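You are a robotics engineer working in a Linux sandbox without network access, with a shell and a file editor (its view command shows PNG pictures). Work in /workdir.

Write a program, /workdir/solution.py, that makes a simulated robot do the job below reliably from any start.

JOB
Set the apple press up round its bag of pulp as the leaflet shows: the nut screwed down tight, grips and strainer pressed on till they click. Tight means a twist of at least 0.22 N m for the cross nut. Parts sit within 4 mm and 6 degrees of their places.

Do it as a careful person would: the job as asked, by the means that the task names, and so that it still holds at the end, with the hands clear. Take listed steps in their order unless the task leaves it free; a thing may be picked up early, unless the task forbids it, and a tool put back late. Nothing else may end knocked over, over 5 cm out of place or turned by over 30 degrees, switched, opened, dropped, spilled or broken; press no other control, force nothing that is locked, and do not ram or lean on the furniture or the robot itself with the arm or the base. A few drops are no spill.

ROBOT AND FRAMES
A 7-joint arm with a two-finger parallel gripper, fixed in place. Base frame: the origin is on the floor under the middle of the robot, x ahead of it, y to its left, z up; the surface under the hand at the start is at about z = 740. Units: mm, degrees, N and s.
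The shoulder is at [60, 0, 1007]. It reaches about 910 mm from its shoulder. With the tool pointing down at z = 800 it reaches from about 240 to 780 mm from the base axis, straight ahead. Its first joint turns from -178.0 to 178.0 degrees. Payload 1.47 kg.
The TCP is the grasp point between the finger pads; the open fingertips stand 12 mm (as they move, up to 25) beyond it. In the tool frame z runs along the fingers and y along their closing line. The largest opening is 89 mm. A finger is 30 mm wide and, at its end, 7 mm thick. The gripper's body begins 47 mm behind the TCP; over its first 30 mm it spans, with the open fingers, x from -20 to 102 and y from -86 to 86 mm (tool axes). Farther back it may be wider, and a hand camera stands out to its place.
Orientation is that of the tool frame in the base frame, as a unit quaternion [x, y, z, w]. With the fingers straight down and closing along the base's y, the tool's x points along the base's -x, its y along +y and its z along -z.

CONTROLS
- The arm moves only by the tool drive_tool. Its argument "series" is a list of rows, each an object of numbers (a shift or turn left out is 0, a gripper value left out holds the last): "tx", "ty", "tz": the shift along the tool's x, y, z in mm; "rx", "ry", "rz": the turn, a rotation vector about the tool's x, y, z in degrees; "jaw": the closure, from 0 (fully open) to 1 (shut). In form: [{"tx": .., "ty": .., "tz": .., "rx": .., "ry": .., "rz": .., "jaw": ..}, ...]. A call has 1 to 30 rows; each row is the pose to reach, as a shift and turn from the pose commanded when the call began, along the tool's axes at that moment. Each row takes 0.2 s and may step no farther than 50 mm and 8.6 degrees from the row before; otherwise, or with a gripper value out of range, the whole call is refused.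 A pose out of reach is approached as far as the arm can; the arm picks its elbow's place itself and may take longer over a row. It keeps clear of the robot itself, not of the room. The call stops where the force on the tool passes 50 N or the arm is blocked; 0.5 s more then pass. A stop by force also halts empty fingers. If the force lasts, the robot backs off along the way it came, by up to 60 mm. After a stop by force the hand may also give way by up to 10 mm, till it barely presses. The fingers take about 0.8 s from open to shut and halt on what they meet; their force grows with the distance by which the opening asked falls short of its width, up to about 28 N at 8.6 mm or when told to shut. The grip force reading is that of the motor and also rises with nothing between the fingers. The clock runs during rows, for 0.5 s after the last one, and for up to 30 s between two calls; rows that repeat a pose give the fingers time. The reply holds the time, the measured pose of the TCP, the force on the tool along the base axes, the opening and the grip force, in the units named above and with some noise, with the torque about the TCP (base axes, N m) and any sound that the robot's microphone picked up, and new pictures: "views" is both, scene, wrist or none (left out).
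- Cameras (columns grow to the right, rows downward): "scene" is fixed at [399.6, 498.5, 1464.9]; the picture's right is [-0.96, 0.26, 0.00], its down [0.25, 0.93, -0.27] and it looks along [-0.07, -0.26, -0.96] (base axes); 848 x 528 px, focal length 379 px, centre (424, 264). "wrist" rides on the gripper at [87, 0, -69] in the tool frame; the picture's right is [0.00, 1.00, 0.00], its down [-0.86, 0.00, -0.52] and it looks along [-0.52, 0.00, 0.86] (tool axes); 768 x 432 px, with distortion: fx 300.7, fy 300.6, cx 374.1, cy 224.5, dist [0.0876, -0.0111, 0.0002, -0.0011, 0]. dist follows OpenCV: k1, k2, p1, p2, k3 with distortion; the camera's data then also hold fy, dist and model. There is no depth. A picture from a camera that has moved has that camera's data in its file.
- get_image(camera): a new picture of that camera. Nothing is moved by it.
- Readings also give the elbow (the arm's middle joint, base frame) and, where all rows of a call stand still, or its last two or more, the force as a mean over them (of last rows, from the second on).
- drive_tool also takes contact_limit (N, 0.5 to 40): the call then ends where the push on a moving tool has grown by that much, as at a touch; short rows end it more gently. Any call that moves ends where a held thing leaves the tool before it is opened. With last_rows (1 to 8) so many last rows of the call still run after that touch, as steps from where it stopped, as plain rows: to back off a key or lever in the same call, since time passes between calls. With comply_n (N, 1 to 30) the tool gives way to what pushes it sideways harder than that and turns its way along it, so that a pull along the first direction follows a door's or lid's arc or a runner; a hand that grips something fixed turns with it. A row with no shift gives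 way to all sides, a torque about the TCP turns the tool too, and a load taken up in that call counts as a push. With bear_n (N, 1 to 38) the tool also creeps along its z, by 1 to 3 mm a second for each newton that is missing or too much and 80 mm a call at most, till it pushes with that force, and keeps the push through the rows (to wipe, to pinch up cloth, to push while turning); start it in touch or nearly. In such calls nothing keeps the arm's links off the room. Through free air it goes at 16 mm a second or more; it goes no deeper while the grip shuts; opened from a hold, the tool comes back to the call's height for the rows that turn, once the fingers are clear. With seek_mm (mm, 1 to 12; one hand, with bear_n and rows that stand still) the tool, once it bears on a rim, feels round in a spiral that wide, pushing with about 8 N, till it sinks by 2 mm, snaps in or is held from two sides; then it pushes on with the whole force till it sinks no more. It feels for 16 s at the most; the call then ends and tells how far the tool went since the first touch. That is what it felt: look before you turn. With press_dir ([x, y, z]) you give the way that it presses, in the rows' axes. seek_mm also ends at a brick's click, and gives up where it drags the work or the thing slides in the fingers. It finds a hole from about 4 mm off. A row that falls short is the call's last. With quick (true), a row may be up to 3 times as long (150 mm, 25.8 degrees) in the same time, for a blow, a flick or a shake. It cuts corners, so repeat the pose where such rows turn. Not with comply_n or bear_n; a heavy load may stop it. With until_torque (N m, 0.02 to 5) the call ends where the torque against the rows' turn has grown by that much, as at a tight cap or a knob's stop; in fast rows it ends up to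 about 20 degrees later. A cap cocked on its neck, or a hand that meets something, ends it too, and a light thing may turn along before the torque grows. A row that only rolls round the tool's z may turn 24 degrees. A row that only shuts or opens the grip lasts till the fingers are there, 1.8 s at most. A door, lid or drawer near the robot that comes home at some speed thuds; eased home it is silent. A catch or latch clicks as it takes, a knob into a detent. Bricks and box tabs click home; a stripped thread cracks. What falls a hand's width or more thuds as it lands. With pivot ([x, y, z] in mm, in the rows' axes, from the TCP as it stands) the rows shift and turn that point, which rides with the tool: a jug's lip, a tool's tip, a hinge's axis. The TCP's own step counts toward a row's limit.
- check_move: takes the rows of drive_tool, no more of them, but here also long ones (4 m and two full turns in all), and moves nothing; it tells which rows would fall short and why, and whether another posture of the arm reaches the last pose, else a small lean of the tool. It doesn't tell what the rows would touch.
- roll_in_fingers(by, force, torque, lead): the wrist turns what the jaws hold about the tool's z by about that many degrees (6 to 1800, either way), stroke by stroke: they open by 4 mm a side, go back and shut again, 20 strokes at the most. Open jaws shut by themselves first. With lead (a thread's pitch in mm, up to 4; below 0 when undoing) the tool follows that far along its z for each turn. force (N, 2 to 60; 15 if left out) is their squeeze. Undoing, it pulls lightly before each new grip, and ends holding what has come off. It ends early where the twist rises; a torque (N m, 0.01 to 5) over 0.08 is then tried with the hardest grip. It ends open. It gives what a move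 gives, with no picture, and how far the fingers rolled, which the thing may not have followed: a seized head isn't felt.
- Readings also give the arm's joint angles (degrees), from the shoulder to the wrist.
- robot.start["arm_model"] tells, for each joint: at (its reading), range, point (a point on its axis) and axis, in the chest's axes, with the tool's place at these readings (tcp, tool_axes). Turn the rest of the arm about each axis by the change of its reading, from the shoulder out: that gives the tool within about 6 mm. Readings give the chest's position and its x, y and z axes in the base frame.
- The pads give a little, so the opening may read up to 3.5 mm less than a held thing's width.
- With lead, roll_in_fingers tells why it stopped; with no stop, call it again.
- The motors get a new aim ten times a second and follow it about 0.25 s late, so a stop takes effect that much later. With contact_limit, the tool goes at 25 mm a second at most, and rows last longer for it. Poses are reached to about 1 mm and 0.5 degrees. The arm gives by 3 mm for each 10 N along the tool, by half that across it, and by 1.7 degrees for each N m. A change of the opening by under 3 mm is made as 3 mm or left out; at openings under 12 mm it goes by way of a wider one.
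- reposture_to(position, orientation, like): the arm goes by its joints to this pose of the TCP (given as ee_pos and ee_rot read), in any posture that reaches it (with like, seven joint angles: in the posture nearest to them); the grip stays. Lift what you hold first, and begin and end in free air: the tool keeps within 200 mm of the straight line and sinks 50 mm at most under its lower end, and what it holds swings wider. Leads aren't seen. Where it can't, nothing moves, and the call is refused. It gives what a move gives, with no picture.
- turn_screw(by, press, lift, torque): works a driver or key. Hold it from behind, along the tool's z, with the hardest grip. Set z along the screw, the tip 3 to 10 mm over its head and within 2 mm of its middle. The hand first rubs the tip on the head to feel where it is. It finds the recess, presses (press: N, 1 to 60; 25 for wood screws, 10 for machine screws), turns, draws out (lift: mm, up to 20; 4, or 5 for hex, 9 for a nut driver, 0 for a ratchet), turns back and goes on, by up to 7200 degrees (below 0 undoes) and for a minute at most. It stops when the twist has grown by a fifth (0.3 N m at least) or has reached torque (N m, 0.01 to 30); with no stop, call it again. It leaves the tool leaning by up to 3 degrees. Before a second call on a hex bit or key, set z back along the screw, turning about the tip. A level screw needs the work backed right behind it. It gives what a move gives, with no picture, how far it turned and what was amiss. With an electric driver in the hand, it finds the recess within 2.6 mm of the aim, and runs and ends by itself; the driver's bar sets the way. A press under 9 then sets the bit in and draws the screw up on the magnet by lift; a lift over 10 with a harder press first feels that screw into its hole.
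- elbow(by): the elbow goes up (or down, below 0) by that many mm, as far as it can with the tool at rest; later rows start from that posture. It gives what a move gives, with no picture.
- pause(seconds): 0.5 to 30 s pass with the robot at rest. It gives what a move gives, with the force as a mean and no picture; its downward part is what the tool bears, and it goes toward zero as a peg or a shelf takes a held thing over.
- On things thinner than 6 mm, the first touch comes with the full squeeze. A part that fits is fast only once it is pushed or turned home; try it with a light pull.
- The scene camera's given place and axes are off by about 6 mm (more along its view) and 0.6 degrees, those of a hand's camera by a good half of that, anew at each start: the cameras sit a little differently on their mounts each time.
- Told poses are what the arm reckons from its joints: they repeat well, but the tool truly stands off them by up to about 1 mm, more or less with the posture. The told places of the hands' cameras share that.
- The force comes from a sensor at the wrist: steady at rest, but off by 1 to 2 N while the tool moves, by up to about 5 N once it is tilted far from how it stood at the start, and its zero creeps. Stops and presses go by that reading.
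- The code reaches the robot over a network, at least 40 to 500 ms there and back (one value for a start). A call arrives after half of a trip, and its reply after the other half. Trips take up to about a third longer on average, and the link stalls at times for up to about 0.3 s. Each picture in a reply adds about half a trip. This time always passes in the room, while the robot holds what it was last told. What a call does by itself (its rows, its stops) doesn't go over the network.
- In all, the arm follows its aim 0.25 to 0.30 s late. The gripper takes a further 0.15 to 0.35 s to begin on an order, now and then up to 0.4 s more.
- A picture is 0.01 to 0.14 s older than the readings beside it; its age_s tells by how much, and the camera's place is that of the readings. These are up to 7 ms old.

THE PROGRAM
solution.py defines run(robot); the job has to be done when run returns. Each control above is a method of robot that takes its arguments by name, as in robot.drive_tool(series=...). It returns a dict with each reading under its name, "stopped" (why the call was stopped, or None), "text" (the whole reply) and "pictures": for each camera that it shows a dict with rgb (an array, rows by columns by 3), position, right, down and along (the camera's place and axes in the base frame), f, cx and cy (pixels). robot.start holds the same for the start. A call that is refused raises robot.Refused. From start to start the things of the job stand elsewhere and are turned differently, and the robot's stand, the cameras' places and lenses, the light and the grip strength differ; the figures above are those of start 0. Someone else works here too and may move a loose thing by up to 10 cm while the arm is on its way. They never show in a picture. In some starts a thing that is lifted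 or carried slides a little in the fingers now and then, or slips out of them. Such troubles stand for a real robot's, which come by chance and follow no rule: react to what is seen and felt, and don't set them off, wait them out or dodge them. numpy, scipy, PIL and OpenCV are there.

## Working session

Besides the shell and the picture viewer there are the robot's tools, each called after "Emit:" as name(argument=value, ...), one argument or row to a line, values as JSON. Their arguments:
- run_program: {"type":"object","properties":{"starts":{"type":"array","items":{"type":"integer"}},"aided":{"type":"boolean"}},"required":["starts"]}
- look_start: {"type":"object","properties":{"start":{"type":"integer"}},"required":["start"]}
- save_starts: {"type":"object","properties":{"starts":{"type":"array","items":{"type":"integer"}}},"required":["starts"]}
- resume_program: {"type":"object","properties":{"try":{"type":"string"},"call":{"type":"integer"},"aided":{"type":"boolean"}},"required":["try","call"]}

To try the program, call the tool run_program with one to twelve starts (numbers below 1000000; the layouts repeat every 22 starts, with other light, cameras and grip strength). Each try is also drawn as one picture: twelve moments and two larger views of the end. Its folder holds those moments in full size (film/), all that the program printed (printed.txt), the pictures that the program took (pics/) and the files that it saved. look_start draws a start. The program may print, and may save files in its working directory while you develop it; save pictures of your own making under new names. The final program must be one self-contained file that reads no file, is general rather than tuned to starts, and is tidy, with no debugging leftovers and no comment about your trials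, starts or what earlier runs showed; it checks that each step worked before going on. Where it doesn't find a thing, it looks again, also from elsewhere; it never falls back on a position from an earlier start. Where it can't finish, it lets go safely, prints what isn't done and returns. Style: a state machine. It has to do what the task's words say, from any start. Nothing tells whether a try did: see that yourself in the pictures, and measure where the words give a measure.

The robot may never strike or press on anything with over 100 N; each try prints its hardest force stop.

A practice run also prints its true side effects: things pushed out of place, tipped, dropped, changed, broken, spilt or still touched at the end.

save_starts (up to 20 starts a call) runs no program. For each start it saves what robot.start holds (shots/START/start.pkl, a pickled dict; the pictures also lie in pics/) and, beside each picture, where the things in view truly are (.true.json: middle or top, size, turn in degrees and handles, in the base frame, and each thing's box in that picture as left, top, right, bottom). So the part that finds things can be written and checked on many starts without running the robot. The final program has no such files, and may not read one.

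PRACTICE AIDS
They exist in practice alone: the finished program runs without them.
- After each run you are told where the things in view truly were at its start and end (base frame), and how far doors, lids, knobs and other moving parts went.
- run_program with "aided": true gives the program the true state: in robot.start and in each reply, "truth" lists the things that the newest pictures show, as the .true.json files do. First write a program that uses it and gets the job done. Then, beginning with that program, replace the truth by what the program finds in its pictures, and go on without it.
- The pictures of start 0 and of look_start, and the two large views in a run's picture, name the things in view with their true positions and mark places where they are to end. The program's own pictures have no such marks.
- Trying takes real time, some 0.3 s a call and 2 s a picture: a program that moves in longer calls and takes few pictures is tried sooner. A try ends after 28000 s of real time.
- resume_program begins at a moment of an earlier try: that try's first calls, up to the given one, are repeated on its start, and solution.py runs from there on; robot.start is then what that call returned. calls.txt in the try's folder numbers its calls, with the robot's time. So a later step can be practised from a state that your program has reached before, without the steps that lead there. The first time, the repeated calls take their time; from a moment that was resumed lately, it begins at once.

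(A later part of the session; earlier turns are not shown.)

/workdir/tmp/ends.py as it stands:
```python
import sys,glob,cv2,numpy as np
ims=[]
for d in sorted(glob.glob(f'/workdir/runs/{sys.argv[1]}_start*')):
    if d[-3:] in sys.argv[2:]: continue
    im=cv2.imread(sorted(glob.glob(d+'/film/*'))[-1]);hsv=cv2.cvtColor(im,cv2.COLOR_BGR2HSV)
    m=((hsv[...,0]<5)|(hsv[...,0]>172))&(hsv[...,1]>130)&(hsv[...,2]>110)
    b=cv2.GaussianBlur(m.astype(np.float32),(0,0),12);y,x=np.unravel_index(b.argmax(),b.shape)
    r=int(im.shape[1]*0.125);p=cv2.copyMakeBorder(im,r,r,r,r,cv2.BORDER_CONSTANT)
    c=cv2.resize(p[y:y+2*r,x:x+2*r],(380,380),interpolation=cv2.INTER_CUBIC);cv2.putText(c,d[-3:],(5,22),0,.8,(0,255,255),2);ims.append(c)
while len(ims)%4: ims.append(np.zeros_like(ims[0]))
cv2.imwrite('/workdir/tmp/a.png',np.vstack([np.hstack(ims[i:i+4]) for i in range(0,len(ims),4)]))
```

View /workdir/tmp/b.png

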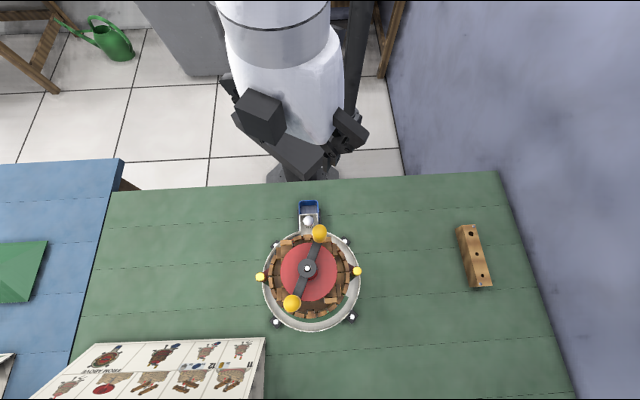

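Emit:
run_program(
  starts=[164,165,166,167,168,169,170,171,172,173],
)

```text
start 164: the program ran to its end; ended at 1594 s after 719 calls; force stops 0; side effects: none; picture: runs/056_start164/film.png
truly, at the start (base frame, mm): half plate middle [514.0, 229.0, 758.0], turned -37.0 degrees; half plate middle [594.0, 361.0, 758.0], turned -35.0 degrees; press block middle [196.0, 311.0, 752.0], turned -95.0 degrees; press block middle [280.0, 253.0, 752.0], turned 42.0 degrees; press block middle [425.0, 125.0, 752.0], turned 52.0 degrees; press block middle [476.0, 86.0, 752.0], turned 28.0 degrees; press block middle [622.0, -8.0, 752.0], turned -84.0 degrees; press block middle [522.0, 36.0, 752.0], turned -144.0 degrees; thrust plate middle [738.0, 133.0, 753.0], turned -98.0 degrees; blue juice dish middle [113.0, 388.0, 762.0], turned 64.0 degrees; green basket half middle [317.0, 699.0, 792.0], turned -125.0 degrees; red basket half middle [162.0, 575.0, 792.0], turned -41.0 degrees; basket pin middle [46.0, 730.0, 795.0], turned -45.0 degrees; basket pin middle [85.0, 769.0, 795.0], turned -45.0 degrees; cross nut middle [-114.0, 642.0, 755.0], turned 152.0 degrees; outlet strainer middle [8.0, 692.0, 791.0], turned -45.0 degrees
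truly, at the end (base frame, mm): half plate middle [406.0, 474.0, 908.0], turned -44.0 degrees; half plate middle [353.0, 420.0, 908.0], turned 136.0 degrees; press block middle [407.0, 422.0, 962.0], turned -134.0 degrees; press block middle [352.0, 473.0, 962.0], turned 46.0 degrees; press block middle [406.0, 475.0, 946.0], turned -43.0 degrees; press block middle [353.0, 420.0, 946.0], turned 137.0 degrees; press block middle [352.0, 473.0, 930.0], turned 46.0 degrees; press block middle [407.0, 421.0, 930.0], turned -134.0 degrees; thrust plate middle [379.0, 448.0, 987.0], turned -53.0 degrees; blue juice dish middle [263.0, 332.0, 762.0], turned 135.0 degrees; green basket half middle [406.0, 475.0, 862.0], turned -45.0 degrees; red basket half middle [353.0, 421.0, 862.0], turned 135.0 degrees; basket pin middle [309.0, 518.0, 868.0], turned -149.0 degrees; basket pin middle [450.0, 378.0, 868.0], turned 31.0 degrees; cross nut middle [380.0, 448.0, 1020.0], turned -178.0 degrees; outlet strainer middle [282.0, 350.0, 818.0], turned 61.0 degrees
The press is set up.

start 165: the program ran to its end; ended at 1869 s after 745 calls; force stops 0; side effects: none; picture: runs/056_start165/film.png
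truly, at the start (base frame, mm): half plate middle [433.0, -265.0, 758.0], turned -82.0 degrees; half plate middle [553.0, -221.0, 758.0], turned -84.0 degrees; press block middle [277.0, -56.0, 752.0], turned 3.0 degrees; press block middle [312.0, -145.0, 752.0], turned 176.0 degrees; press block middle [278.0, -252.0, 752.0], turned 2.0 degrees; press block middle [269.0, -301.0, 752.0], turned 5.0 degrees; press block middle [309.0, -363.0, 752.0], turned 8.0 degrees; press block middle [357.0, -451.0, 752.0], turned 6.0 degrees; thrust plate middle [542.0, -437.0, 753.0], turned -157.0 degrees; blue juice dish middle [274.0, 108.0, 762.0], turned 56.0 degrees; green basket half middle [602.0, 280.0, 792.0], turned 148.0 degrees; red basket half middle [398.0, 249.0, 792.0], turned 92.0 degrees; basket pin middle [449.0, 433.0, 795.0], turned -90.0 degrees; basket pin middle [504.0, 433.0, 795.0], turned -90.0 degrees; cross nut middle [259.0, 338.0, 755.0], turned 124.0 degrees; outlet strainer middle [395.0, 433.0, 791.0], turned -90.0 degrees
truly, at the end (base frame, mm): half plate middle [521.0, -1.0, 908.0], turned -89.0 degrees; half plate middle [470.0, -183.0, 758.0], turned -76.0 degrees; press block middle [277.0, -56.0, 752.0], turned 3.0 degrees; press block middle [312.0, -145.0, 752.0], turned 176.0 degrees; press block middle [278.0, -252.0, 752.0], turned 2.0 degrees; press block middle [269.0, -301.0, 752.0], turned 5.0 degrees; press block middle [309.0, -363.0, 752.0], turned 8.0 degrees; press block middle [357.0, -451.0, 752.0], turned 6.0 degrees; thrust plate middle [542.0, -437.0, 753.0], turned -157.0 degrees; blue juice dish middle [274.0, 108.0, 762.0], turned 56.0 degrees; green basket half middle [520.0, 0.0, 862.0], turned -88.0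 degrees; red basket half middle [444.0, -2.0, 862.0], turned 91.0 degrees; basket pin middle [567.0, 247.0, 746.0], turned 10.0 degrees; basket pin middle [485.0, 89.0, 931.0], turned -52.0 degrees; cross nut middle [259.0, 338.0, 755.0], turned 124.0 degrees; outlet strainer middle [395.0, 433.0, 791.0], turned -90.0 degrees
half plate: the fingers didn't close on it
half plate: it has slid too far in the fingers
half plate: it isn't seen in the fingers
half plate: it doesn't go into its place
pin: it isn't through the lugs
pin: it has slid too far in the fingers
red half: it isn't seen in the fingers
red half: it left the fingers
Not done: red half, pin, pin, half plate, half plate, block, block, block, block, block, block, thrust plate, nut, grip, grip, dish, strainer

start 166: the program ran to its end; ended at 3471 s after 1220 calls; force stops 0; side effects: press block on the floor; picture: runs/056_start166/film.png
truly, at the start (base frame, mm): half plate middle [650.0, 164.0, 758.0], turned -44.0 degrees; half plate middle [675.0, 315.0, 758.0], turned -53.0 degrees; press block middle [356.0, 283.0, 754.0], turned 130.0 degrees; press block middle [472.0, 121.0, 752.0], turned 46.0 degrees; press block middle [494.0, 211.0, 752.0], turned 48.0 degrees; press block middle [510.0, 96.0, 752.0], turned 40.0 degrees; press block middle [544.0, 52.0, 752.0], turned 39.0 degrees; press block middle [678.0, -74.0, 752.0], turned -98.0 degrees; thrust plate middle [857.0, 98.0, 753.0], turned -111.0 degrees; blue juice dish middle [215.0, 358.0, 762.0], turned -40.0 degrees; green basket half middle [423.0, 616.0, 792.0], turned 173.0 degrees; red basket half middle [215.0, 527.0, 792.0], turned 135.0 degrees; basket pin middle [152.0, 694.0, 795.0],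 turned -45.0 degrees; basket pin middle [191.0, 733.0, 795.0], turned -45.0 degrees; cross nut middle [7.0, 654.0, 755.0], turned -158.0 degrees; outlet strainer middle [115.0, 656.0, 791.0], turned -45.0 degrees
truly, at the end (base frame, mm): half plate middle [512.0, 438.0, 908.0], turned -45.0 degrees; half plate middle [459.0, 385.0, 908.0], turned 135.0 degrees; press block middle [513.0, 385.0, 962.0], turned 45.0 degrees; press block middle [513.0, 439.0, 946.0], turned -45.0 degrees; press block middle [27.0, -490.0, 12.0], turned -74.0 degrees; press block middle [460.0, 385.0, 946.0], turned -45.0 degrees; press block middle [459.0, 438.0, 930.0], turned 45.0 degrees; press block middle [513.0, 385.0, 930.0], turned -135.0 degrees; thrust plate middle [857.0, 98.0, 753.0], turned -111.0 degrees; blue juice dish middle [215.0, 358.0, 762.0], turned -40.0 degrees; green basket half middle [513.0, 440.0, 862.0], turned -45.0 degrees; red basket half middle [459.0, 386.0, 862.0], turned 135.0 degrees; basket pin middle [416.0, 483.0, 868.0], turned 30.0 degrees; basket pin middle [557.0, 342.0, 868.0], turned 15.0 degrees; cross nut middle [7.0, 654.0, 755.0], turned -158.0 degrees; outlet strainer middle [115.0, 656.0, 791.0], turned -45.0 degrees
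block: it left the fingers
block: it left the fingers
block: it isn't in view
block: it isn't in view
block: it isn't in view
block: it isn't in view
block: it isn't in view
block: it isn't in view
block: it isn't in view
Not done: block, thrust plate, nut, grip, grip, dish, strainer

start 167: the program ran to its end; ended at 1669 s after 811 calls; force stops 0; side effects: none; picture: runs/056_start167/film.png
truly, at the start (base frame, mm): half plate middle [571.0, 173.0, 758.0], turned -43.0 degrees; half plate middle [629.0, 293.0, 758.0], turned -44.0 degrees; press block middle [359.0, 192.0, 752.0], turned 70.0 degrees; press block middle [225.0, 287.0, 752.0], turned -81.0 degrees; press block middle [412.0, 144.0, 752.0], turned 35.0 degrees; press block middle [513.0, 50.0, 752.0], turned 81.0 degrees; press block middle [792.0, 197.0, 752.0], turned -37.0 degrees; press block middle [580.0, -73.0, 752.0], turned 165.0 degrees; thrust plate middle [690.0, 30.0, 753.0], turned -12.0 degrees; blue juice dish middle [189.0, 431.0, 762.0], turned -148.0 degrees; green basket half middle [492.0, 560.0, 792.0], turned 152.0 degrees; red basket half middle [233.0, 675.0, 792.0], turned 49.0 degrees; basket pin middle [82.0, 694.0, 795.0], turned -45.0 degrees; basket pin middle [121.0, 733.0, 795.0], turned -45.0 degrees; cross nut middle [64.0, 491.0, 755.0], turned 72.0 degrees; outlet strainer middle [44.0, 656.0, 791.0], turned -45.0 degrees
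truly, at the end (base frame, mm): half plate middle [442.0, 439.0, 908.0], turned -45.0 degrees; half plate middle [389.0, 385.0, 908.0], turned 135.0 degrees; press block middle [442.0, 384.0, 962.0], turned 45.0 degrees; press block middle [388.0, 438.0, 962.0], turned -135.0 degrees; press block middle [388.0, 385.0, 946.0], turned -45.0 degrees; press block middle [442.0, 385.0, 930.0], turned 45.0 degrees; press block middle [442.0, 438.0, 946.0], turned 135.0 degrees; press block middle [389.0, 438.0, 930.0], turned -135.0 degrees; thrust plate middle [416.0, 413.0, 987.0], turned 33.0 degrees; blue juice dish middle [299.0, 296.0, 762.0], turned -45.0 degrees; green basket half middle [442.0, 440.0, 862.0], turned -45.0 degrees; red basket half middle [389.0, 386.0, 862.0], turned 135.0 degrees; basket pin middle [345.0, 483.0, 868.0], turned 31.0 degrees; basket pin middle [486.0, 343.0, 868.0], turned 36.0 degrees; cross nut middle [415.0, 412.0, 1020.0], turned -28.0 degrees; outlet strainer middle [318.0, 315.0, 818.0], turned 60.0 degrees
pin: it has slid too far in the fingers
pin: it has slid too far in the fingers
The press is set up.

start 168: the program ran to its end; ended at 1534 s after 746 calls; force stops 0; side effects: none; picture: runs/056_start168/film.png
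truly, at the start (base frame, mm): half plate middle [470.0, -210.0, 758.0], turned -82.0 degrees; half plate middle [590.0, -229.0, 758.0], turned -96.0 degrees; press block middle [353.0, -107.0, 752.0], turned 43.0 degrees; press block middle [317.0, -190.0, 752.0], turned -3.0 degrees; press block middle [323.0, -254.0, 752.0], turned -8.0 degrees; press block middle [328.0, -314.0, 752.0], turned 0.0 degrees; press block middle [405.0, -363.0, 752.0], turned 3.0 degrees; press block middle [308.0, -468.0, 752.0], turned 47.0 degrees; thrust plate middle [553.0, -459.0, 753.0], turned 92.0 degrees; blue juice dish middle [320.0, 226.0, 762.0], turned -101.0 degrees; green basket half middle [626.0, 263.0, 792.0], turned -59.0 degrees; red basket half middle [452.0, 241.0, 792.0], turned 85.0 degrees; basket pin middle [499.0, 433.0, 795.0], turned -90.0 degrees; basket pin middle [554.0, 433.0, 795.0], turned -90.0 degrees; cross nut middle [321.0, 451.0, 755.0], turned 117.0 degrees; outlet strainer middle [445.0, 433.0, 791.0], turned -90.0 degrees
truly, at the end (base frame, mm): half plate middle [573.0, -2.0, 908.0], turned -90.0 degrees; half plate middle [498.0, -2.0, 908.0], turned 91.0 degrees; press block middle [534.0, 36.0, 962.0], turned 1.0 degrees; press block middle [573.0, -2.0, 946.0], turned 91.0 degrees; press block middle [534.0, 36.0, 930.0], turned 1.0 degrees; press block middle [497.0, -3.0, 946.0], turned 91.0 degrees; press block middle [536.0, -40.0, 962.0], turned 1.0 degrees; press block middle [536.0, -40.0, 930.0], turned -180.0 degrees; thrust plate middle [535.0, -3.0, 987.0], turned 139.0 degrees; blue juice dish middle [371.0, -2.0, 762.0], turned 90.0 degrees; green basket half middle [573.0, -2.0, 862.0], turned -91.0 degrees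; red basket half middle [497.0, -1.0, 862.0], turned 90.0 degrees; basket pin middle [534.0, -101.0, 868.0], turned 136.0 degrees; basket pin middle [536.0, 98.0, 868.0], turned -45.0 degrees; cross nut middle [535.0, -2.0, 1020.0], turned -57.0 degrees; outlet strainer middle [397.0, -2.0, 818.0], turned 74.0 degrees
The press is set up.

start 169: the program ran to its end; ended at 1646 s after 763 calls; force stops 0; side effects: none; picture: runs/056_start169/film.png
truly, at the start (base frame, mm): half plate middle [514.0, -350.0, 758.0], turned -95.0 degrees; half plate middle [626.0, -352.0, 758.0], turned -77.0 degrees; press block middle [376.0, -239.0, 752.0], turned -2.0 degrees; press block middle [387.0, -293.0, 752.0], turned -2.0 degrees; press block middle [429.0, -418.0, 752.0], turned -94.0 degrees; press block middle [338.0, -559.0, 752.0], turned 107.0 degrees; press block middle [391.0, -171.0, 752.0], turned 19.0 degrees; press block middle [437.0, -584.0, 752.0], turned -68.0 degrees; thrust plate middle [625.0, -532.0, 753.0], turned 175.0 degrees; blue juice dish middle [373.0, 4.0, 762.0], turned -90.0 degrees; green basket half middle [675.0, 153.0, 792.0], turned 68.0 degrees; red basket half middle [502.0, 186.0, 792.0], turned 89.0 degrees; basket pin middle [549.0, 333.0, 795.0], turned -90.0 degrees; basket pin middle [604.0, 333.0, 795.0], turned -90.0 degrees; cross nut middle [334.0, 284.0, 755.0], turned 93.0 degrees; outlet strainer middle [495.0, 333.0, 791.0], turned -90.0 degrees
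truly, at the end (base frame, mm): half plate middle [624.0, -102.0, 908.0], turned -90.0 degrees; half plate middle [549.0, -102.0, 908.0], turned 90.0 degrees; press block middle [624.0, -102.0, 946.0], turned -90.0 degrees; press block middle [548.0, -102.0, 946.0], turned -90.0 degrees; press block middle [586.0, -64.0, 930.0], turned 0.0 degrees; press block middle [586.0, -140.0, 962.0], turned -179.0 degrees; press block middle [585.0, -64.0, 962.0], turned 1.0 degrees; press block middle [586.0, -140.0, 930.0], turned 0.0 degrees; thrust plate middle [586.0, -103.0, 987.0], turned 139.0 degrees; blue juice dish middle [420.0, -102.0, 762.0], turned 90.0 degrees; green basket half middle [623.0, -102.0, 862.0], turned -90.0 degrees; red basket half middle [548.0, -102.0, 862.0], turned 90.0 degrees; basket pin middle [586.0, -201.0, 868.0], turned 151.0 degrees; basket pin middle [586.0, -2.0, 868.0], turned -29.0 degrees; cross nut middle [585.0, -102.0, 1020.0], turned -87.0 degrees; outlet strainer middle [447.0, -102.0, 818.0], turned 75.0 degrees
block: the fingers didn't close on it
The press is set up.

start 170: the program ran to its end; ended at 1653 s after 734 calls; force stops 0; side effects: none; picture: runs/056_start170/film.png
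truly, at the start (base frame, mm): half plate middle [405.0, -168.0, 758.0], turned -98.0 degrees; half plate middle [534.0, -195.0, 758.0], turned -96.0 degrees; press block middle [267.0, 74.0, 752.0], turned -37.0 degrees; press block middle [270.0, -126.0, 752.0], turned -4.0 degrees; press block middle [337.0, -457.0, 752.0], turned 170.0 degrees; press block middle [272.0, -42.0, 752.0], turned -164.0 degrees; press block middle [290.0, -264.0, 752.0], turned -136.0 degrees; press block middle [251.0, -368.0, 752.0], turned -151.0 degrees; thrust plate middle [492.0, -350.0, 753.0], turned -83.0 degrees; blue juice dish middle [272.0, 258.0, 762.0], turned -18.0 degrees; green basket half middle [626.0, 292.0, 792.0], turned 101.0 degrees; red basket half middle [394.0, 259.0, 792.0], turned 83.0 degrees; basket pin middle [449.0, 483.0, 795.0], turned -90.0 degrees; basket pin middle [504.0, 483.0, 795.0], turned -90.0 degrees; cross nut middle [307.0, 465.0, 755.0], turned 60.0 degrees; outlet strainer middle [395.0, 483.0, 791.0], turned -90.0 degrees
truly, at the end (base frame, mm): half plate middle [447.0, 46.0, 908.0], turned 90.0 degrees; half plate middle [523.0, 48.0, 908.0], turned -89.0 degrees; press block middle [484.0, 85.0, 962.0], turned -179.0 degrees; press block middle [484.0, 85.0, 930.0], turned 1.0 degrees; press block middle [523.0, 48.0, 946.0], turned 91.0 degrees; press block middle [486.0, 9.0, 962.0], turned 1.0 degrees; press block middle [447.0, 46.0, 946.0], turned 91.0 degrees; press block middle [485.0, 9.0, 930.0], turned 1.0 degrees; thrust plate middle [486.0, 48.0, 987.0], turned -42.0 degrees; blue juice dish middle [319.0, 48.0, 762.0], turned 90.0 degrees; green basket half middle [523.0, 48.0, 862.0], turned -90.0 degrees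; red basket half middle [447.0, 48.0, 862.0], turned 90.0 degrees; basket pin middle [486.0, -52.0, 868.0], turned 136.0 degrees; basket pin middle [485.0, 147.0, 868.0], turned -43.0 degrees; cross nut middle [485.0, 48.0, 1020.0], turned -65.0 degrees; outlet strainer middle [347.0, 48.0, 818.0], turned 0.0 degrees
block: the fingers didn't close on it
The press is set up.

start 171: the program ran to its end; ended at 1575 s after 735 calls; force stops 0; side effects: none; picture: runs/056_start171/film.png
truly, at the start (base frame, mm): half plate middle [420.0, -220.0, 758.0], turned -88.0 degrees; half plate middle [549.0, -230.0, 758.0], turned -83.0 degrees; press block middle [259.0, 92.0, 752.0], turned 56.0 degrees; press block middle [304.0, -155.0, 752.0], turned -1.0 degrees; press block middle [299.0, -215.0, 752.0], turned 7.0 degrees; press block middle [352.0, -411.0, 752.0], turned 102.0 degrees; press block middle [247.0, -350.0, 752.0], turned -52.0 degrees; press block middle [245.0, -497.0, 752.0], turned -94.0 degrees; thrust plate middle [513.0, -400.0, 753.0], turned -85.0 degrees; blue juice dish middle [309.0, 227.0, 762.0], turned 9.0 degrees; green basket half middle [689.0, 379.0, 792.0], turned 59.0 degrees; red basket half middle [471.0, 272.0, 792.0], turned 89.0 degrees; basket pin middle [449.0, 433.0, 795.0], turned -90.0 degrees; basket pin middle [504.0, 433.0, 795.0], turned -90.0 degrees; cross nut middle [403.0, 504.0, 755.0], turned 170.0 degrees; outlet strainer middle [395.0, 433.0, 791.0], turned -90.0 degrees
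truly, at the end (base frame, mm): half plate middle [524.0, -2.0, 908.0], turned -90.0 degrees; half plate middle [449.0, -2.0, 908.0], turned 90.0 degrees; press block middle [487.0, 37.0, 962.0], turned -1.0 degrees; press block middle [449.0, -1.0, 946.0], turned 90.0 degrees; press block middle [487.0, -39.0, 962.0], turned -1.0 degrees; press block middle [487.0, -39.0, 930.0], turned 180.0 degrees; press block middle [486.0, 37.0, 930.0], turned 0.0 degrees; press block middle [525.0, -2.0, 946.0], turned 90.0 degrees; thrust plate middle [485.0, -1.0, 987.0], turned -45.0 degrees; blue juice dish middle [319.0, -2.0, 762.0], turned 90.0 degrees; green basket half middle [524.0, -2.0, 862.0], turned -90.0 degrees; red basket half middle [448.0, -2.0, 862.0], turned 90.0 degrees; basket pin middle [486.0, -102.0, 868.0], turned 136.0 degrees; basket pin middle [486.0, 97.0, 868.0], turned -44.0 degrees; cross nut middle [485.0, -2.0, 1020.0], turned 110.0 degrees; outlet strainer middle [347.0, -2.0, 818.0], turned 0.0 degrees
The press is set up.

start 172: the program ran to its end; ended at 2157 s after 963 calls; force stops 0; side effects: none; picture: runs/056_start172/film.png
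truly, at the start (base frame, mm): half plate middle [401.0, -245.0, 758.0], turned -91.0 degrees; half plate middle [511.0, -261.0, 758.0], turned -91.0 degrees; press block middle [259.0, -183.0, 752.0], turned 22.0 degrees; press block middle [272.0, -253.0, 752.0], turned -9.0 degrees; press block middle [313.0, -448.0, 752.0], turned 176.0 degrees; press block middle [275.0, -338.0, 752.0], turned -28.0 degrees; press block middle [295.0, -407.0, 752.0], turned 0.0 degrees; press block middle [280.0, -540.0, 752.0], turned -169.0 degrees; thrust plate middle [474.0, -521.0, 753.0], turned -178.0 degrees; blue juice dish middle [286.0, 92.0, 762.0], turned 75.0 degrees; green basket half middle [649.0, 181.0, 792.0], turned -82.0 degrees; red basket half middle [461.0, 174.0, 792.0], turned 62.0 degrees; basket pin middle [449.0, 383.0, 795.0], turned -90.0 degrees; basket pin middle [504.0, 383.0, 795.0], turned -90.0 degrees; cross nut middle [247.0, 255.0, 755.0], turned -81.0 degrees; outlet strainer middle [395.0, 383.0, 791.0], turned -90.0 degrees
truly, at the end (base frame, mm): half plate middle [524.0, -50.0, 908.0], turned -89.0 degrees; half plate middle [448.0, -52.0, 908.0], turned 91.0 degrees; press block middle [484.0, -13.0, 962.0], turned -179.0 degrees; press block middle [487.0, -89.0, 930.0], turned 1.0 degrees; press block middle [524.0, -51.0, 946.0], turned -88.0 degrees; press block middle [485.0, -13.0, 930.0], turned 1.0 degrees; press block middle [487.0, -90.0, 962.0], turned 1.0 degrees; press block middle [448.0, -52.0, 946.0], turned 92.0 degrees; thrust plate middle [485.0, -52.0, 987.0], turned -124.0 degrees; blue juice dish middle [321.0, -52.0, 762.0], turned -90.0 degrees; green basket half middle [524.0, -51.0, 862.0], turned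 -90.0 degrees; red basket half middle [448.0, -51.0, 862.0], turned 90.0 degrees; basket pin middle [486.0, -151.0, 868.0], turned 96.0 degrees; basket pin middle [485.0, 48.0, 868.0], turned -44.0 degrees; cross nut middle [485.0, -52.0, 1020.0], turned 137.0 degrees; outlet strainer middle [347.0, -52.0, 818.0], turned 76.0 degrees
pin: it left the fingers
half plate: it left the fingers
half plate: it left the fingers
The press is set up.

start 173: the program ran to its end; ended at 1430 s after 698 calls; force stops 0; side effects: none; picture: runs/056_start173/film.png
truly, at the start (base frame, mm): half plate middle [190.0, -496.0, 758.0], turned -140.0 degrees; half plate middle [311.0, -548.0, 758.0], turned -115.0 degrees; press block middle [234.0, -183.0, 752.0], turned 59.0 degrees; press block middle [153.0, -325.0, 752.0], turned -63.0 degrees; press block middle [117.0, -396.0, 752.0], turned -43.0 degrees; press block middle [74.0, -434.0, 752.0], turned -54.0 degrees; press block middle [22.0, -485.0, 752.0], turned -53.0 degrees; press block middle [-90.0, -518.0, 752.0], turned 43.0 degrees; thrust plate middle [138.0, -693.0, 753.0], turned -109.0 degrees; blue juice dish middle [553.0, -188.0, 762.0], turned -53.0 degrees; green basket half middle [732.0, -227.0, 792.0], turned 64.0 degrees; red basket half middle [728.0, 83.0, 792.0], turned -44.0 degrees; basket pin middle [694.0, -11.0, 795.0], turned -135.0 degrees; basket pin middle [733.0, -49.0, 795.0], turned -135.0 degrees; cross nut middle [474.0, -65.0, 755.0], turned 5.0 degrees; outlet strainer middle [656.0, 27.0, 791.0], turned -135.0 degrees
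truly, at the end (base frame, mm): half plate middle [386.0, -317.0, 908.0], turned 45.0 degrees; half plate middle [440.0, -370.0, 908.0], turned -135.0 degrees; press block middle [439.0, -317.0, 962.0], turned 136.0 degrees; press block middle [440.0, -317.0, 930.0], turned -44.0 degrees; press block middle [387.0, -371.0, 962.0], turned -44.0 degrees; press block middle [440.0, -371.0, 946.0], turned 46.0 degrees; press block middle [386.0, -318.0, 946.0], turned 46.0 degrees; press block middle [386.0, -371.0, 930.0], turned 136.0 degrees; thrust plate middle [413.0, -344.0, 987.0], turned -35.0 degrees; blue juice dish middle [295.0, -227.0, 762.0], turned 45.0 degrees; green basket half middle [439.0, -371.0, 862.0], turned -135.0 degrees; red basket half middle [386.0, -318.0, 862.0], turned 45.0 degrees; basket pin middle [483.0, -274.0, 868.0], turned -74.0 degrees; basket pin middle [342.0, -415.0, 868.0], turned 45.0 degrees; cross nut middle [412.0, -344.0, 1020.0], turned -100.0 degrees; outlet strainer middle [315.0, -247.0, 818.0], turned -45.0 degrees
The press is set up.
```

```bash
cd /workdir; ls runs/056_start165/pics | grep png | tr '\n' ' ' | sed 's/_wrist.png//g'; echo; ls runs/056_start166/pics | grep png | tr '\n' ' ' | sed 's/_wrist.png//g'
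```

```text
000_scene.png 000 001_scene.png 005 008 012 016 020 025 030 036 041 048 059 069 076 084 089 098 109 115 124 129 138 147 152 160 164 169 173 177 183 191 201 209 213 218 222 226 232 241 248 258 262 276 280 285 289 295 302 323 327 346 350 366 370 374 379 384 387 391 395 399 403 408 416 428 436 443 450 457 465 472 478 485 492 509 518 522 526 530 535 538 542 546 550 555 559 564 568 573 580 590 594 604 608 611 615 619 623 627 631 636 641 648 653 658 667 671 678 687 690 694 702 706 713 717 729 740 744 748 752 756 760 765 769 773 776 779 783 788 791 795 803 
000_scene.png 000 001_scene.png 004 008 012 016 020 024 029 034 039 046 056 062 068 076 081 089 097 1002 1005 1009 1013 1017 1021 1022_scene.png 1026 1029 1032 1035 1038 103 1041 1044 1047 1050 1053_scene.png 1056 1059 1062 1065 1068 1072 1073_scene.png 1077 1080 1083 1086 1089 1092 1095 1098 1101 1102_scene.png 1105 1108 1111 1114 1117 1120 1123 1126 1129 112 1130_scene.png 1133 1136 1139 1142 1145 1149 1153 1157 1161 1164_scene.png 1168 1171 1174 1177 117 1180 1183 1186 1189 1192 1193_scene.png 1196 1199 1202 1205 1208 1212 1213_scene.png 1217 1220 1223 1226 1229 1233 1237 1241 1245 1246_scene.png 1250 1253 1256 1259 1262 1265 1268 126 1271 1274 135 144 148 153 157 162 168 175 185 193 198 202 206 211 216 224 228 238 242 250 262 270 279 287 295 303 308 315 323 328 332 341 349 358 362 370 379 386 390 398 406 410 414 419 425 433 442 451 455 463 473 480 485 493 501 505 510 514 515_scene.png 519 522 525 528 531 535 538 541 544 545_scene.png 548 551 554 557 560 564 565_scene.png 569 572 575 578 581 585 589 593 596_scene.png 599 602 605 608 611 615 616_scene.png 620 623 626 629 632 635 638 641 644 645_scene.png 648 651 654 657 660 663 666 669 672 673_scene.png 676 679 682 685 688 692 696 700 704 708_scene.png 712 715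 718 721 724 727 730 733 736 737_scene.png 740 743 746 749 752 756 757_scene.png 761 764 767 770 773 777 781 785 789 790_scene.png 794 797 800 803 806 809 812_scene.png 816 819 822 825 828 831 834 837 840 841_scene.png 844 847 850 853 856 859 860_scene.png 864 867 870 873 876 880 884 888 892 893_scene.png 897 900 903 906 909 912 915 918 921 924_scene.png 927 930 933 936 939 942 945 948 951 955 959 962 965 969 970_scene.png 973 976 979 982 985 988 989_scene.png 993 996 999 
```

View /workdir/runs/056_start165/film.png

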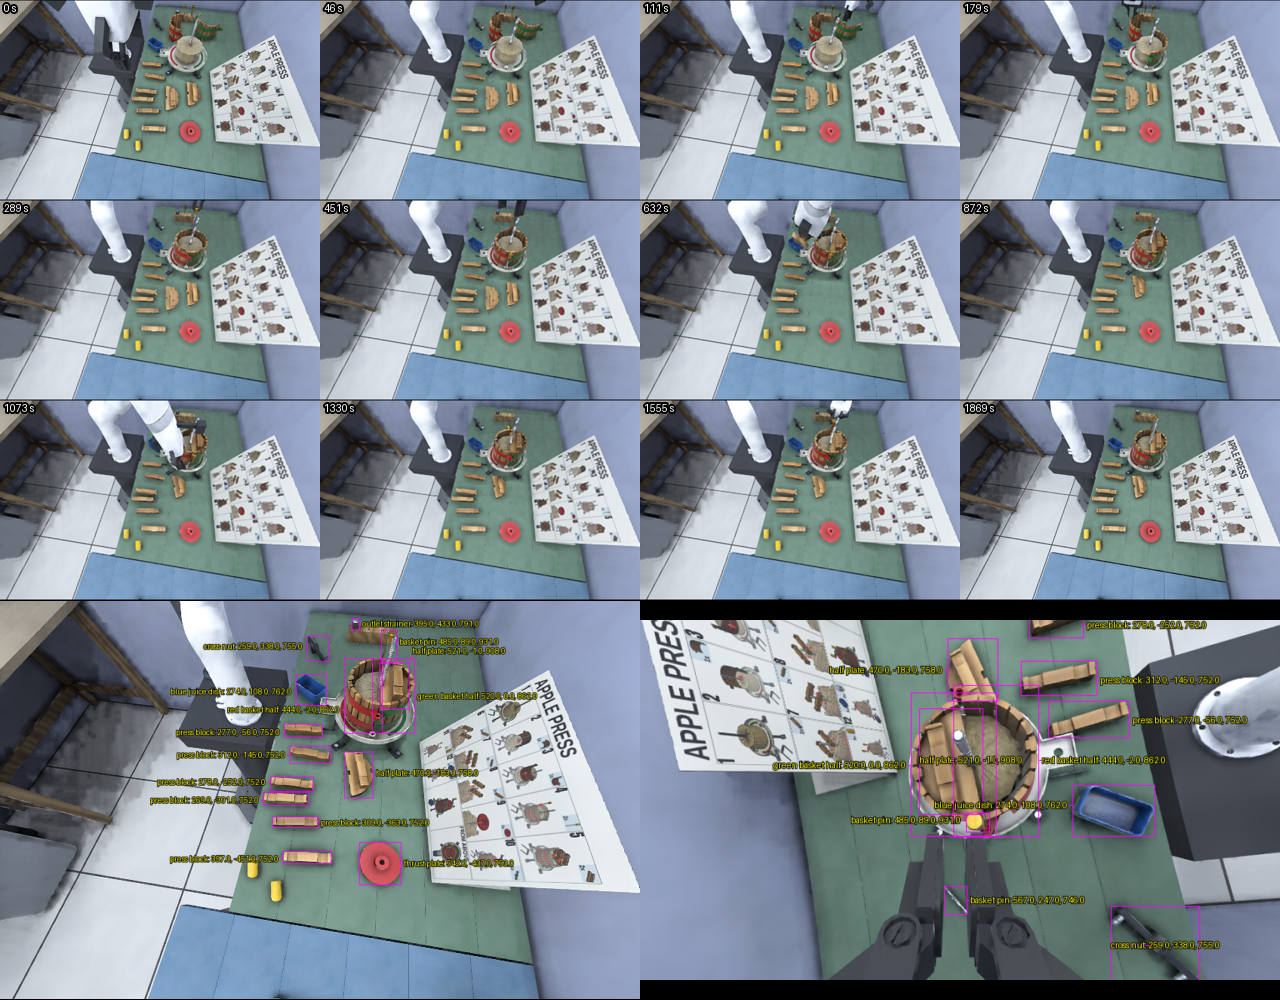

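Emit:
save_starts(
  starts=[165],
)

```text
shots/165: start.pkl, pics/000_scene.true.json, pics/000_wrist.true.json
```

```bash
cd /workdir; cmp solution.py keep/solution_055.py && echo "solution.py is the tried build"; for d in runs/056_start*; do echo $d $(stat -c %y $d/film.png | cut -c12-19); done; grep -h "^finish" runs/0[0-3]*/log.txt 2>/dev/null | tail -25 | tr '\n' ';'; python3 tmp/ends.py 056 165 166
```

```text
solution.py is the tried build
runs/056_start164 00:00:00
runs/056_start165 00:00:00
runs/056_start166 00:00:00
runs/056_start167 00:00:00
runs/056_start168 00:00:00
runs/056_start169 00:00:00
runs/056_start170 00:00:00
runs/056_start171 00:00:00
runs/056_start172 00:00:00
runs/056_start173 00:00:00
finish #575 t1164 w1551;finish #580 t1145 w1505;finish #744 t1721 w2402;finish #580 t1235 w2006;finish #709 t1792 w2389;finish #611 t1360 w2109;finish #693 t1569 w2319;finish #742 t1596 w2369;finish #735 t1808 w2549;finish #849 t2080 w2995;finish #1064 t2720 w4465;finish #858 t2022 w3070;finish #1045 t2646 w4258;finish #1525 t4517 w6218;finish #991 t2364 w3612;finish #860 t1906 w2680;finish #792 t1973 w2634;finish #1000 t2298 w3308;finish #789 t1643 w2391;finish #715 t1540 w2222;finish #701 t1475 w2147;finish #685 t1474 w2114;finish #746 t1746 w2539;finish #750 t1873 w2568;finish #822 t1787 w1665;
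```

View /workdir/tmp/a.png

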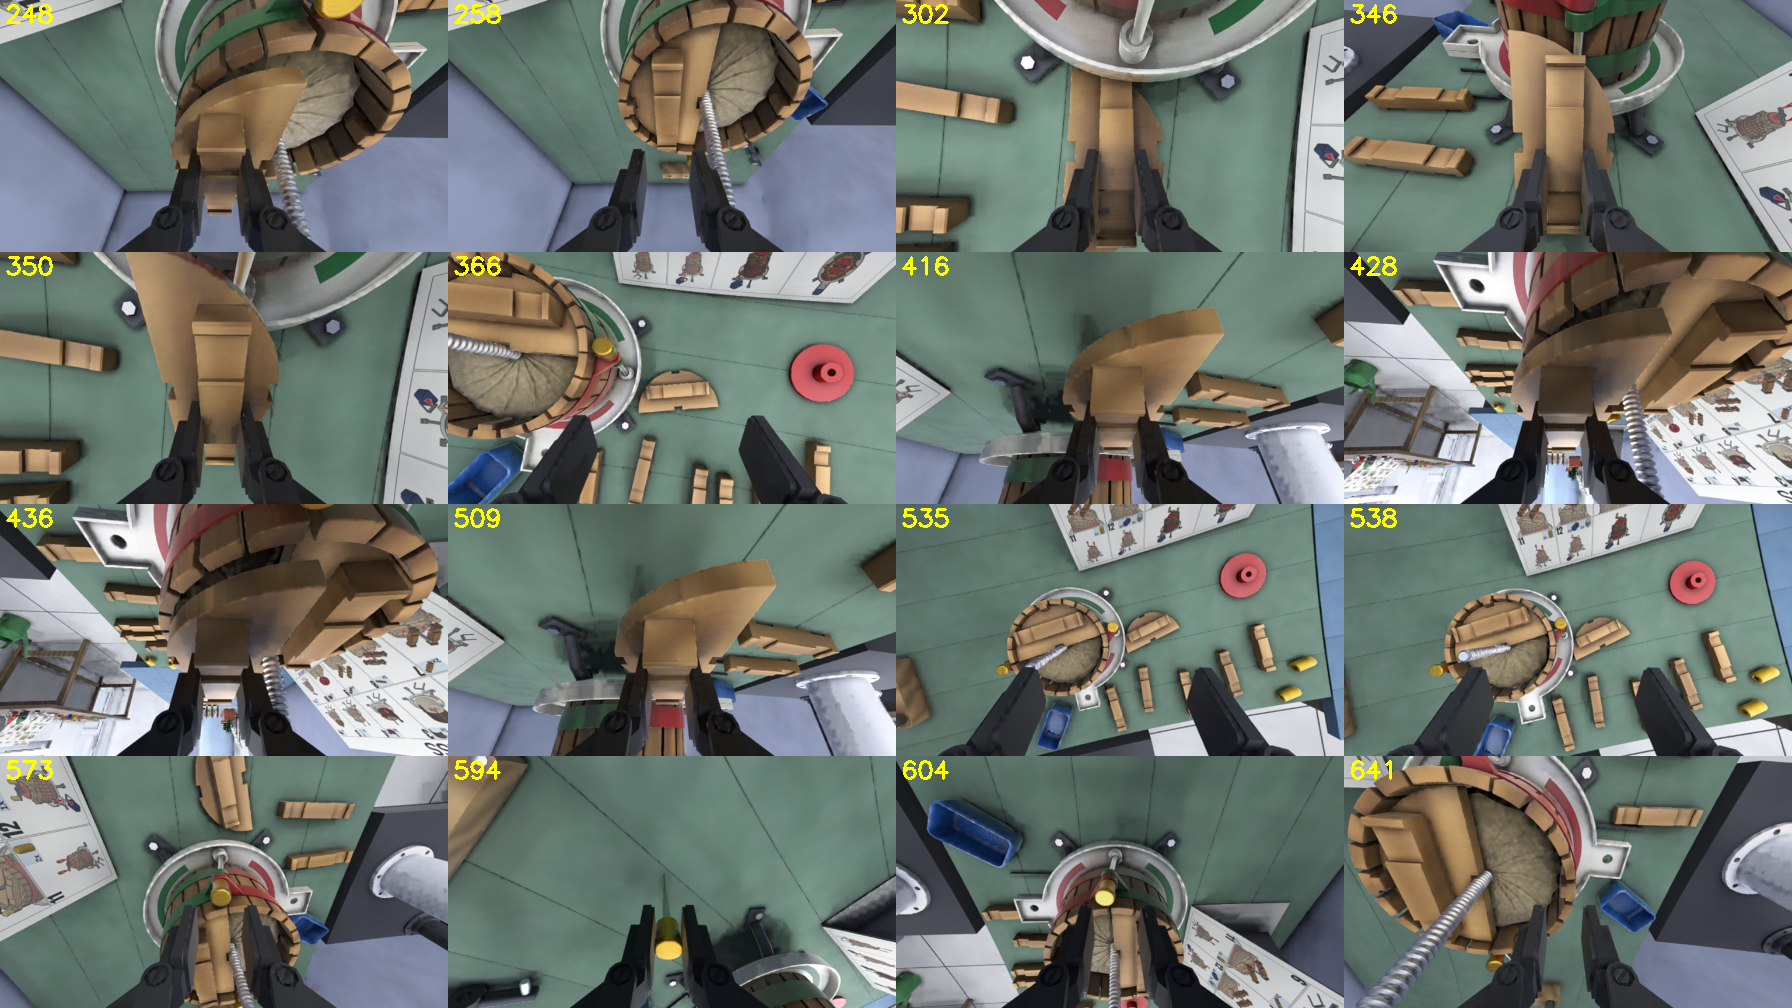

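```bash
cd /workdir; cat runs/056_start166/printed.txt | head -3; python3 - <<'EOF'
import cv2,numpy as np
d='/workdir/runs/056_start165/pics/'
ims=[]
for n in (248,258,302,346,350,366,416,428,436,509,535,538,573,594,604,641):
    im=cv2.resize(cv2.imread(f'{d}{n:03d}_wrist.png'),(448,252));cv2.putText(im,str(n),(5,22),0,.8,(0,255,255),2);ims.append(im)
cv2.imwrite('/workdir/tmp/a.png',np.vstack([np.hstack(ims[i:i+4]) for i in range(0,16,4)]))
EOF
```

```text
block: it left the fingers
block: it left the fingers
block: it isn't in view
```

Emit:
save_starts(
  starts=[166],
)

```text
shots/166: start.pkl, pics/000_scene.true.json, pics/000_wrist.true.json
```

View /workdir/tmp/a.png

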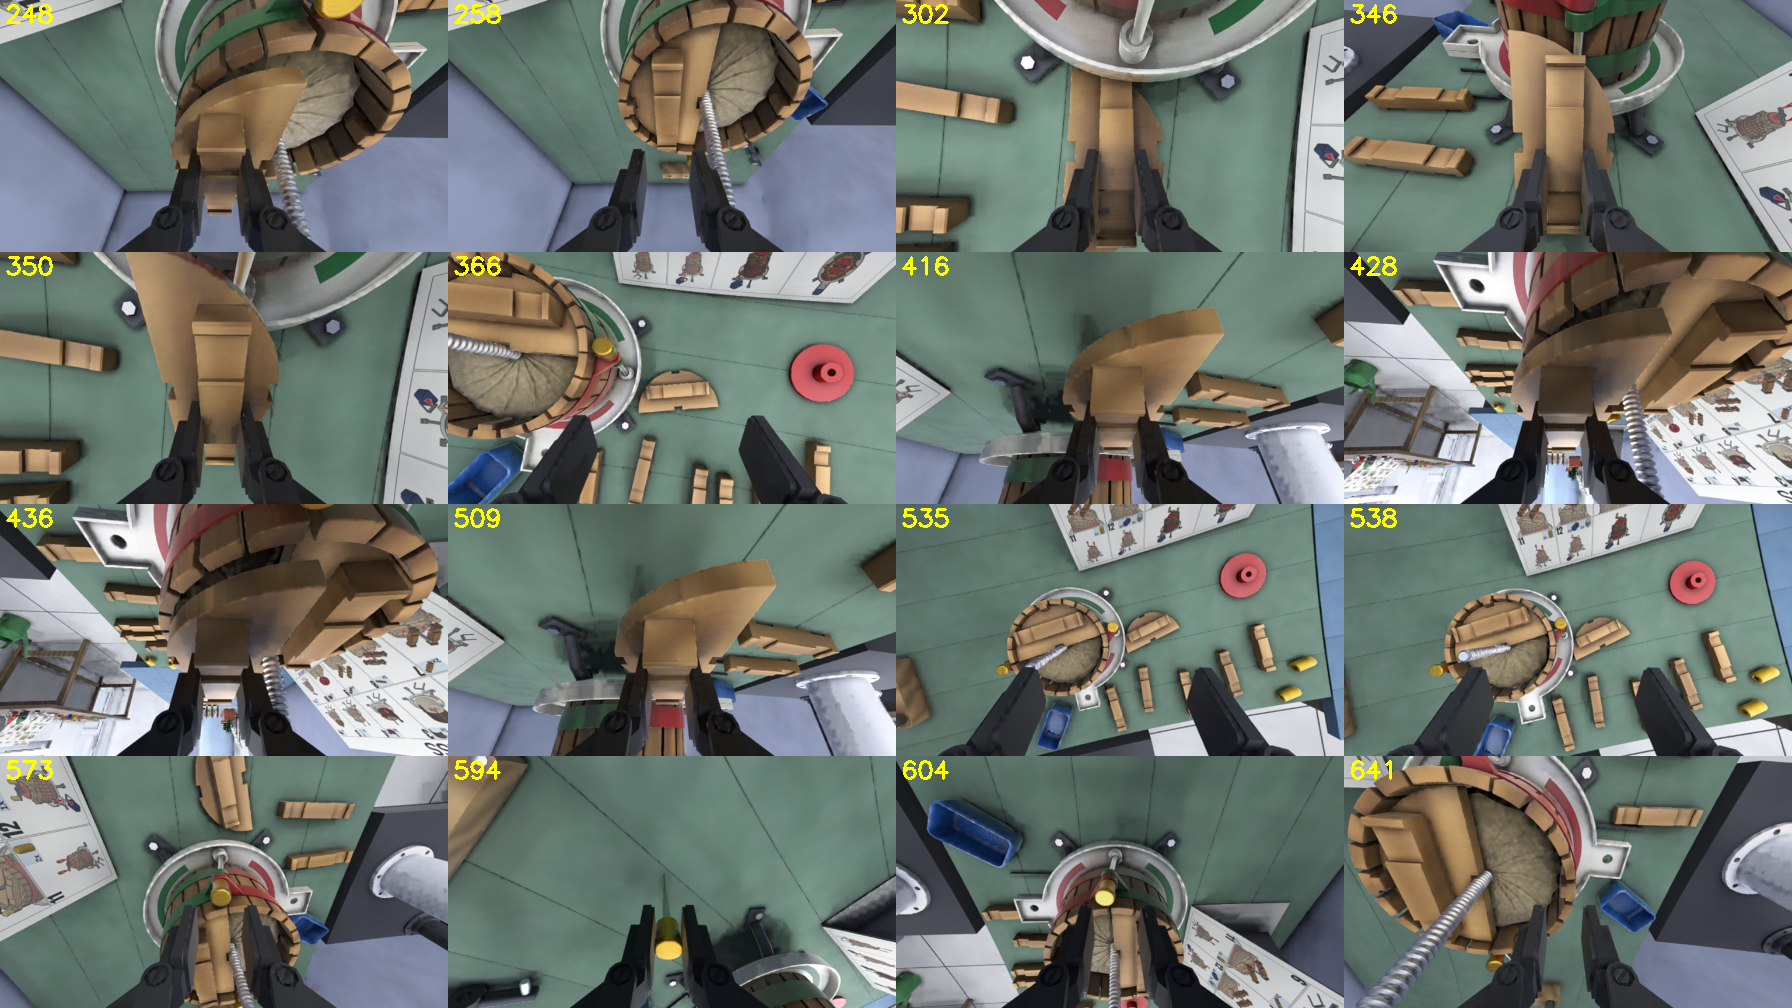

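```bash
cd /workdir; ls; cmp solution.py keep/solution_055.py && echo same; wc -l solution.py; ls src; ls tries 2>/dev/null | tail
```

```text
__pycache__
build.sh
dev
keep
lg
pics
runs
shots
solution.py
src
start0
tmp
same
2586 solution.py
a_geometry.py
b_parts.py
c_pictures.py
d_finding.py
e_arm.py
f_planning.py
g_steps.py
h_job.py
```

Emit:
save_starts(
  starts=[900],
)

```text
shots/900: start.pkl, pics/000_scene.true.json, pics/000_wrist.true.json
```

```bash
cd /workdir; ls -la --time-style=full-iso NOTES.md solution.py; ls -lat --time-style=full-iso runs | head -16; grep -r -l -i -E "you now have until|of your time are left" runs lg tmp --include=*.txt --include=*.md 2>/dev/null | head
```

```text
-rw-r--r-- 1 agent agent   1830 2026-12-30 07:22:43.071624712 +0000 NOTES.md
-rw-r--r-- 1 agent agent 142197 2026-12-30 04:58:09.768014220 +0000 solution.py
total 920
drwxr-xr-x   4 agent agent  4096 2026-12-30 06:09:06.779823043 +0000 056_start166
drwxr-xr-x   4 agent agent  4096 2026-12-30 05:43:28.359892131 +0000 056_start165
drwxr-xr-x   4 agent agent  4096 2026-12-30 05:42:40.307894289 +0000 056_start172
drwxr-xr-x   4 agent agent  4096 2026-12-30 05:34:02.051917564 +0000 056_start167
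drwxr-xr-x   4 agent agent  4096 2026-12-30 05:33:03.115920210 +0000 056_start169
drwxr-xr-x   4 agent agent  4096 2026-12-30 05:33:02.163920253 +0000 056_start170
drwxr-xr-x   4 agent agent  4096 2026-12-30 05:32:20.767922112 +0000 056_start171
drwxr-xr-x   4 agent agent  4096 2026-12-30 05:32:04.719922833 +0000 056_start164
drwxr-xr-x   4 agent agent  4096 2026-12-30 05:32:03.231922900 +0000 056_start168
drwxr-xr-x   4 agent agent  4096 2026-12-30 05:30:16.511927692 +0000 056_start173
drwxr-xr-x 156 agent agent  4096 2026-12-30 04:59:01.120011914 +0000 .
drwxr-xr-x   4 agent agent  4096 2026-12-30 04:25:11.004103084 +0000 054_start161
drwxr-xr-x   4 agent agent  4096 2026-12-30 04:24:04.624106066 +0000 054_start160
drwxr-xr-x   4 agent agent  4096 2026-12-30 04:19:26.744118545 +0000 054_start162
drwxr-xr-x   4 agent agent  4096 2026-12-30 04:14:15.896132505 +0000 054_start154
```

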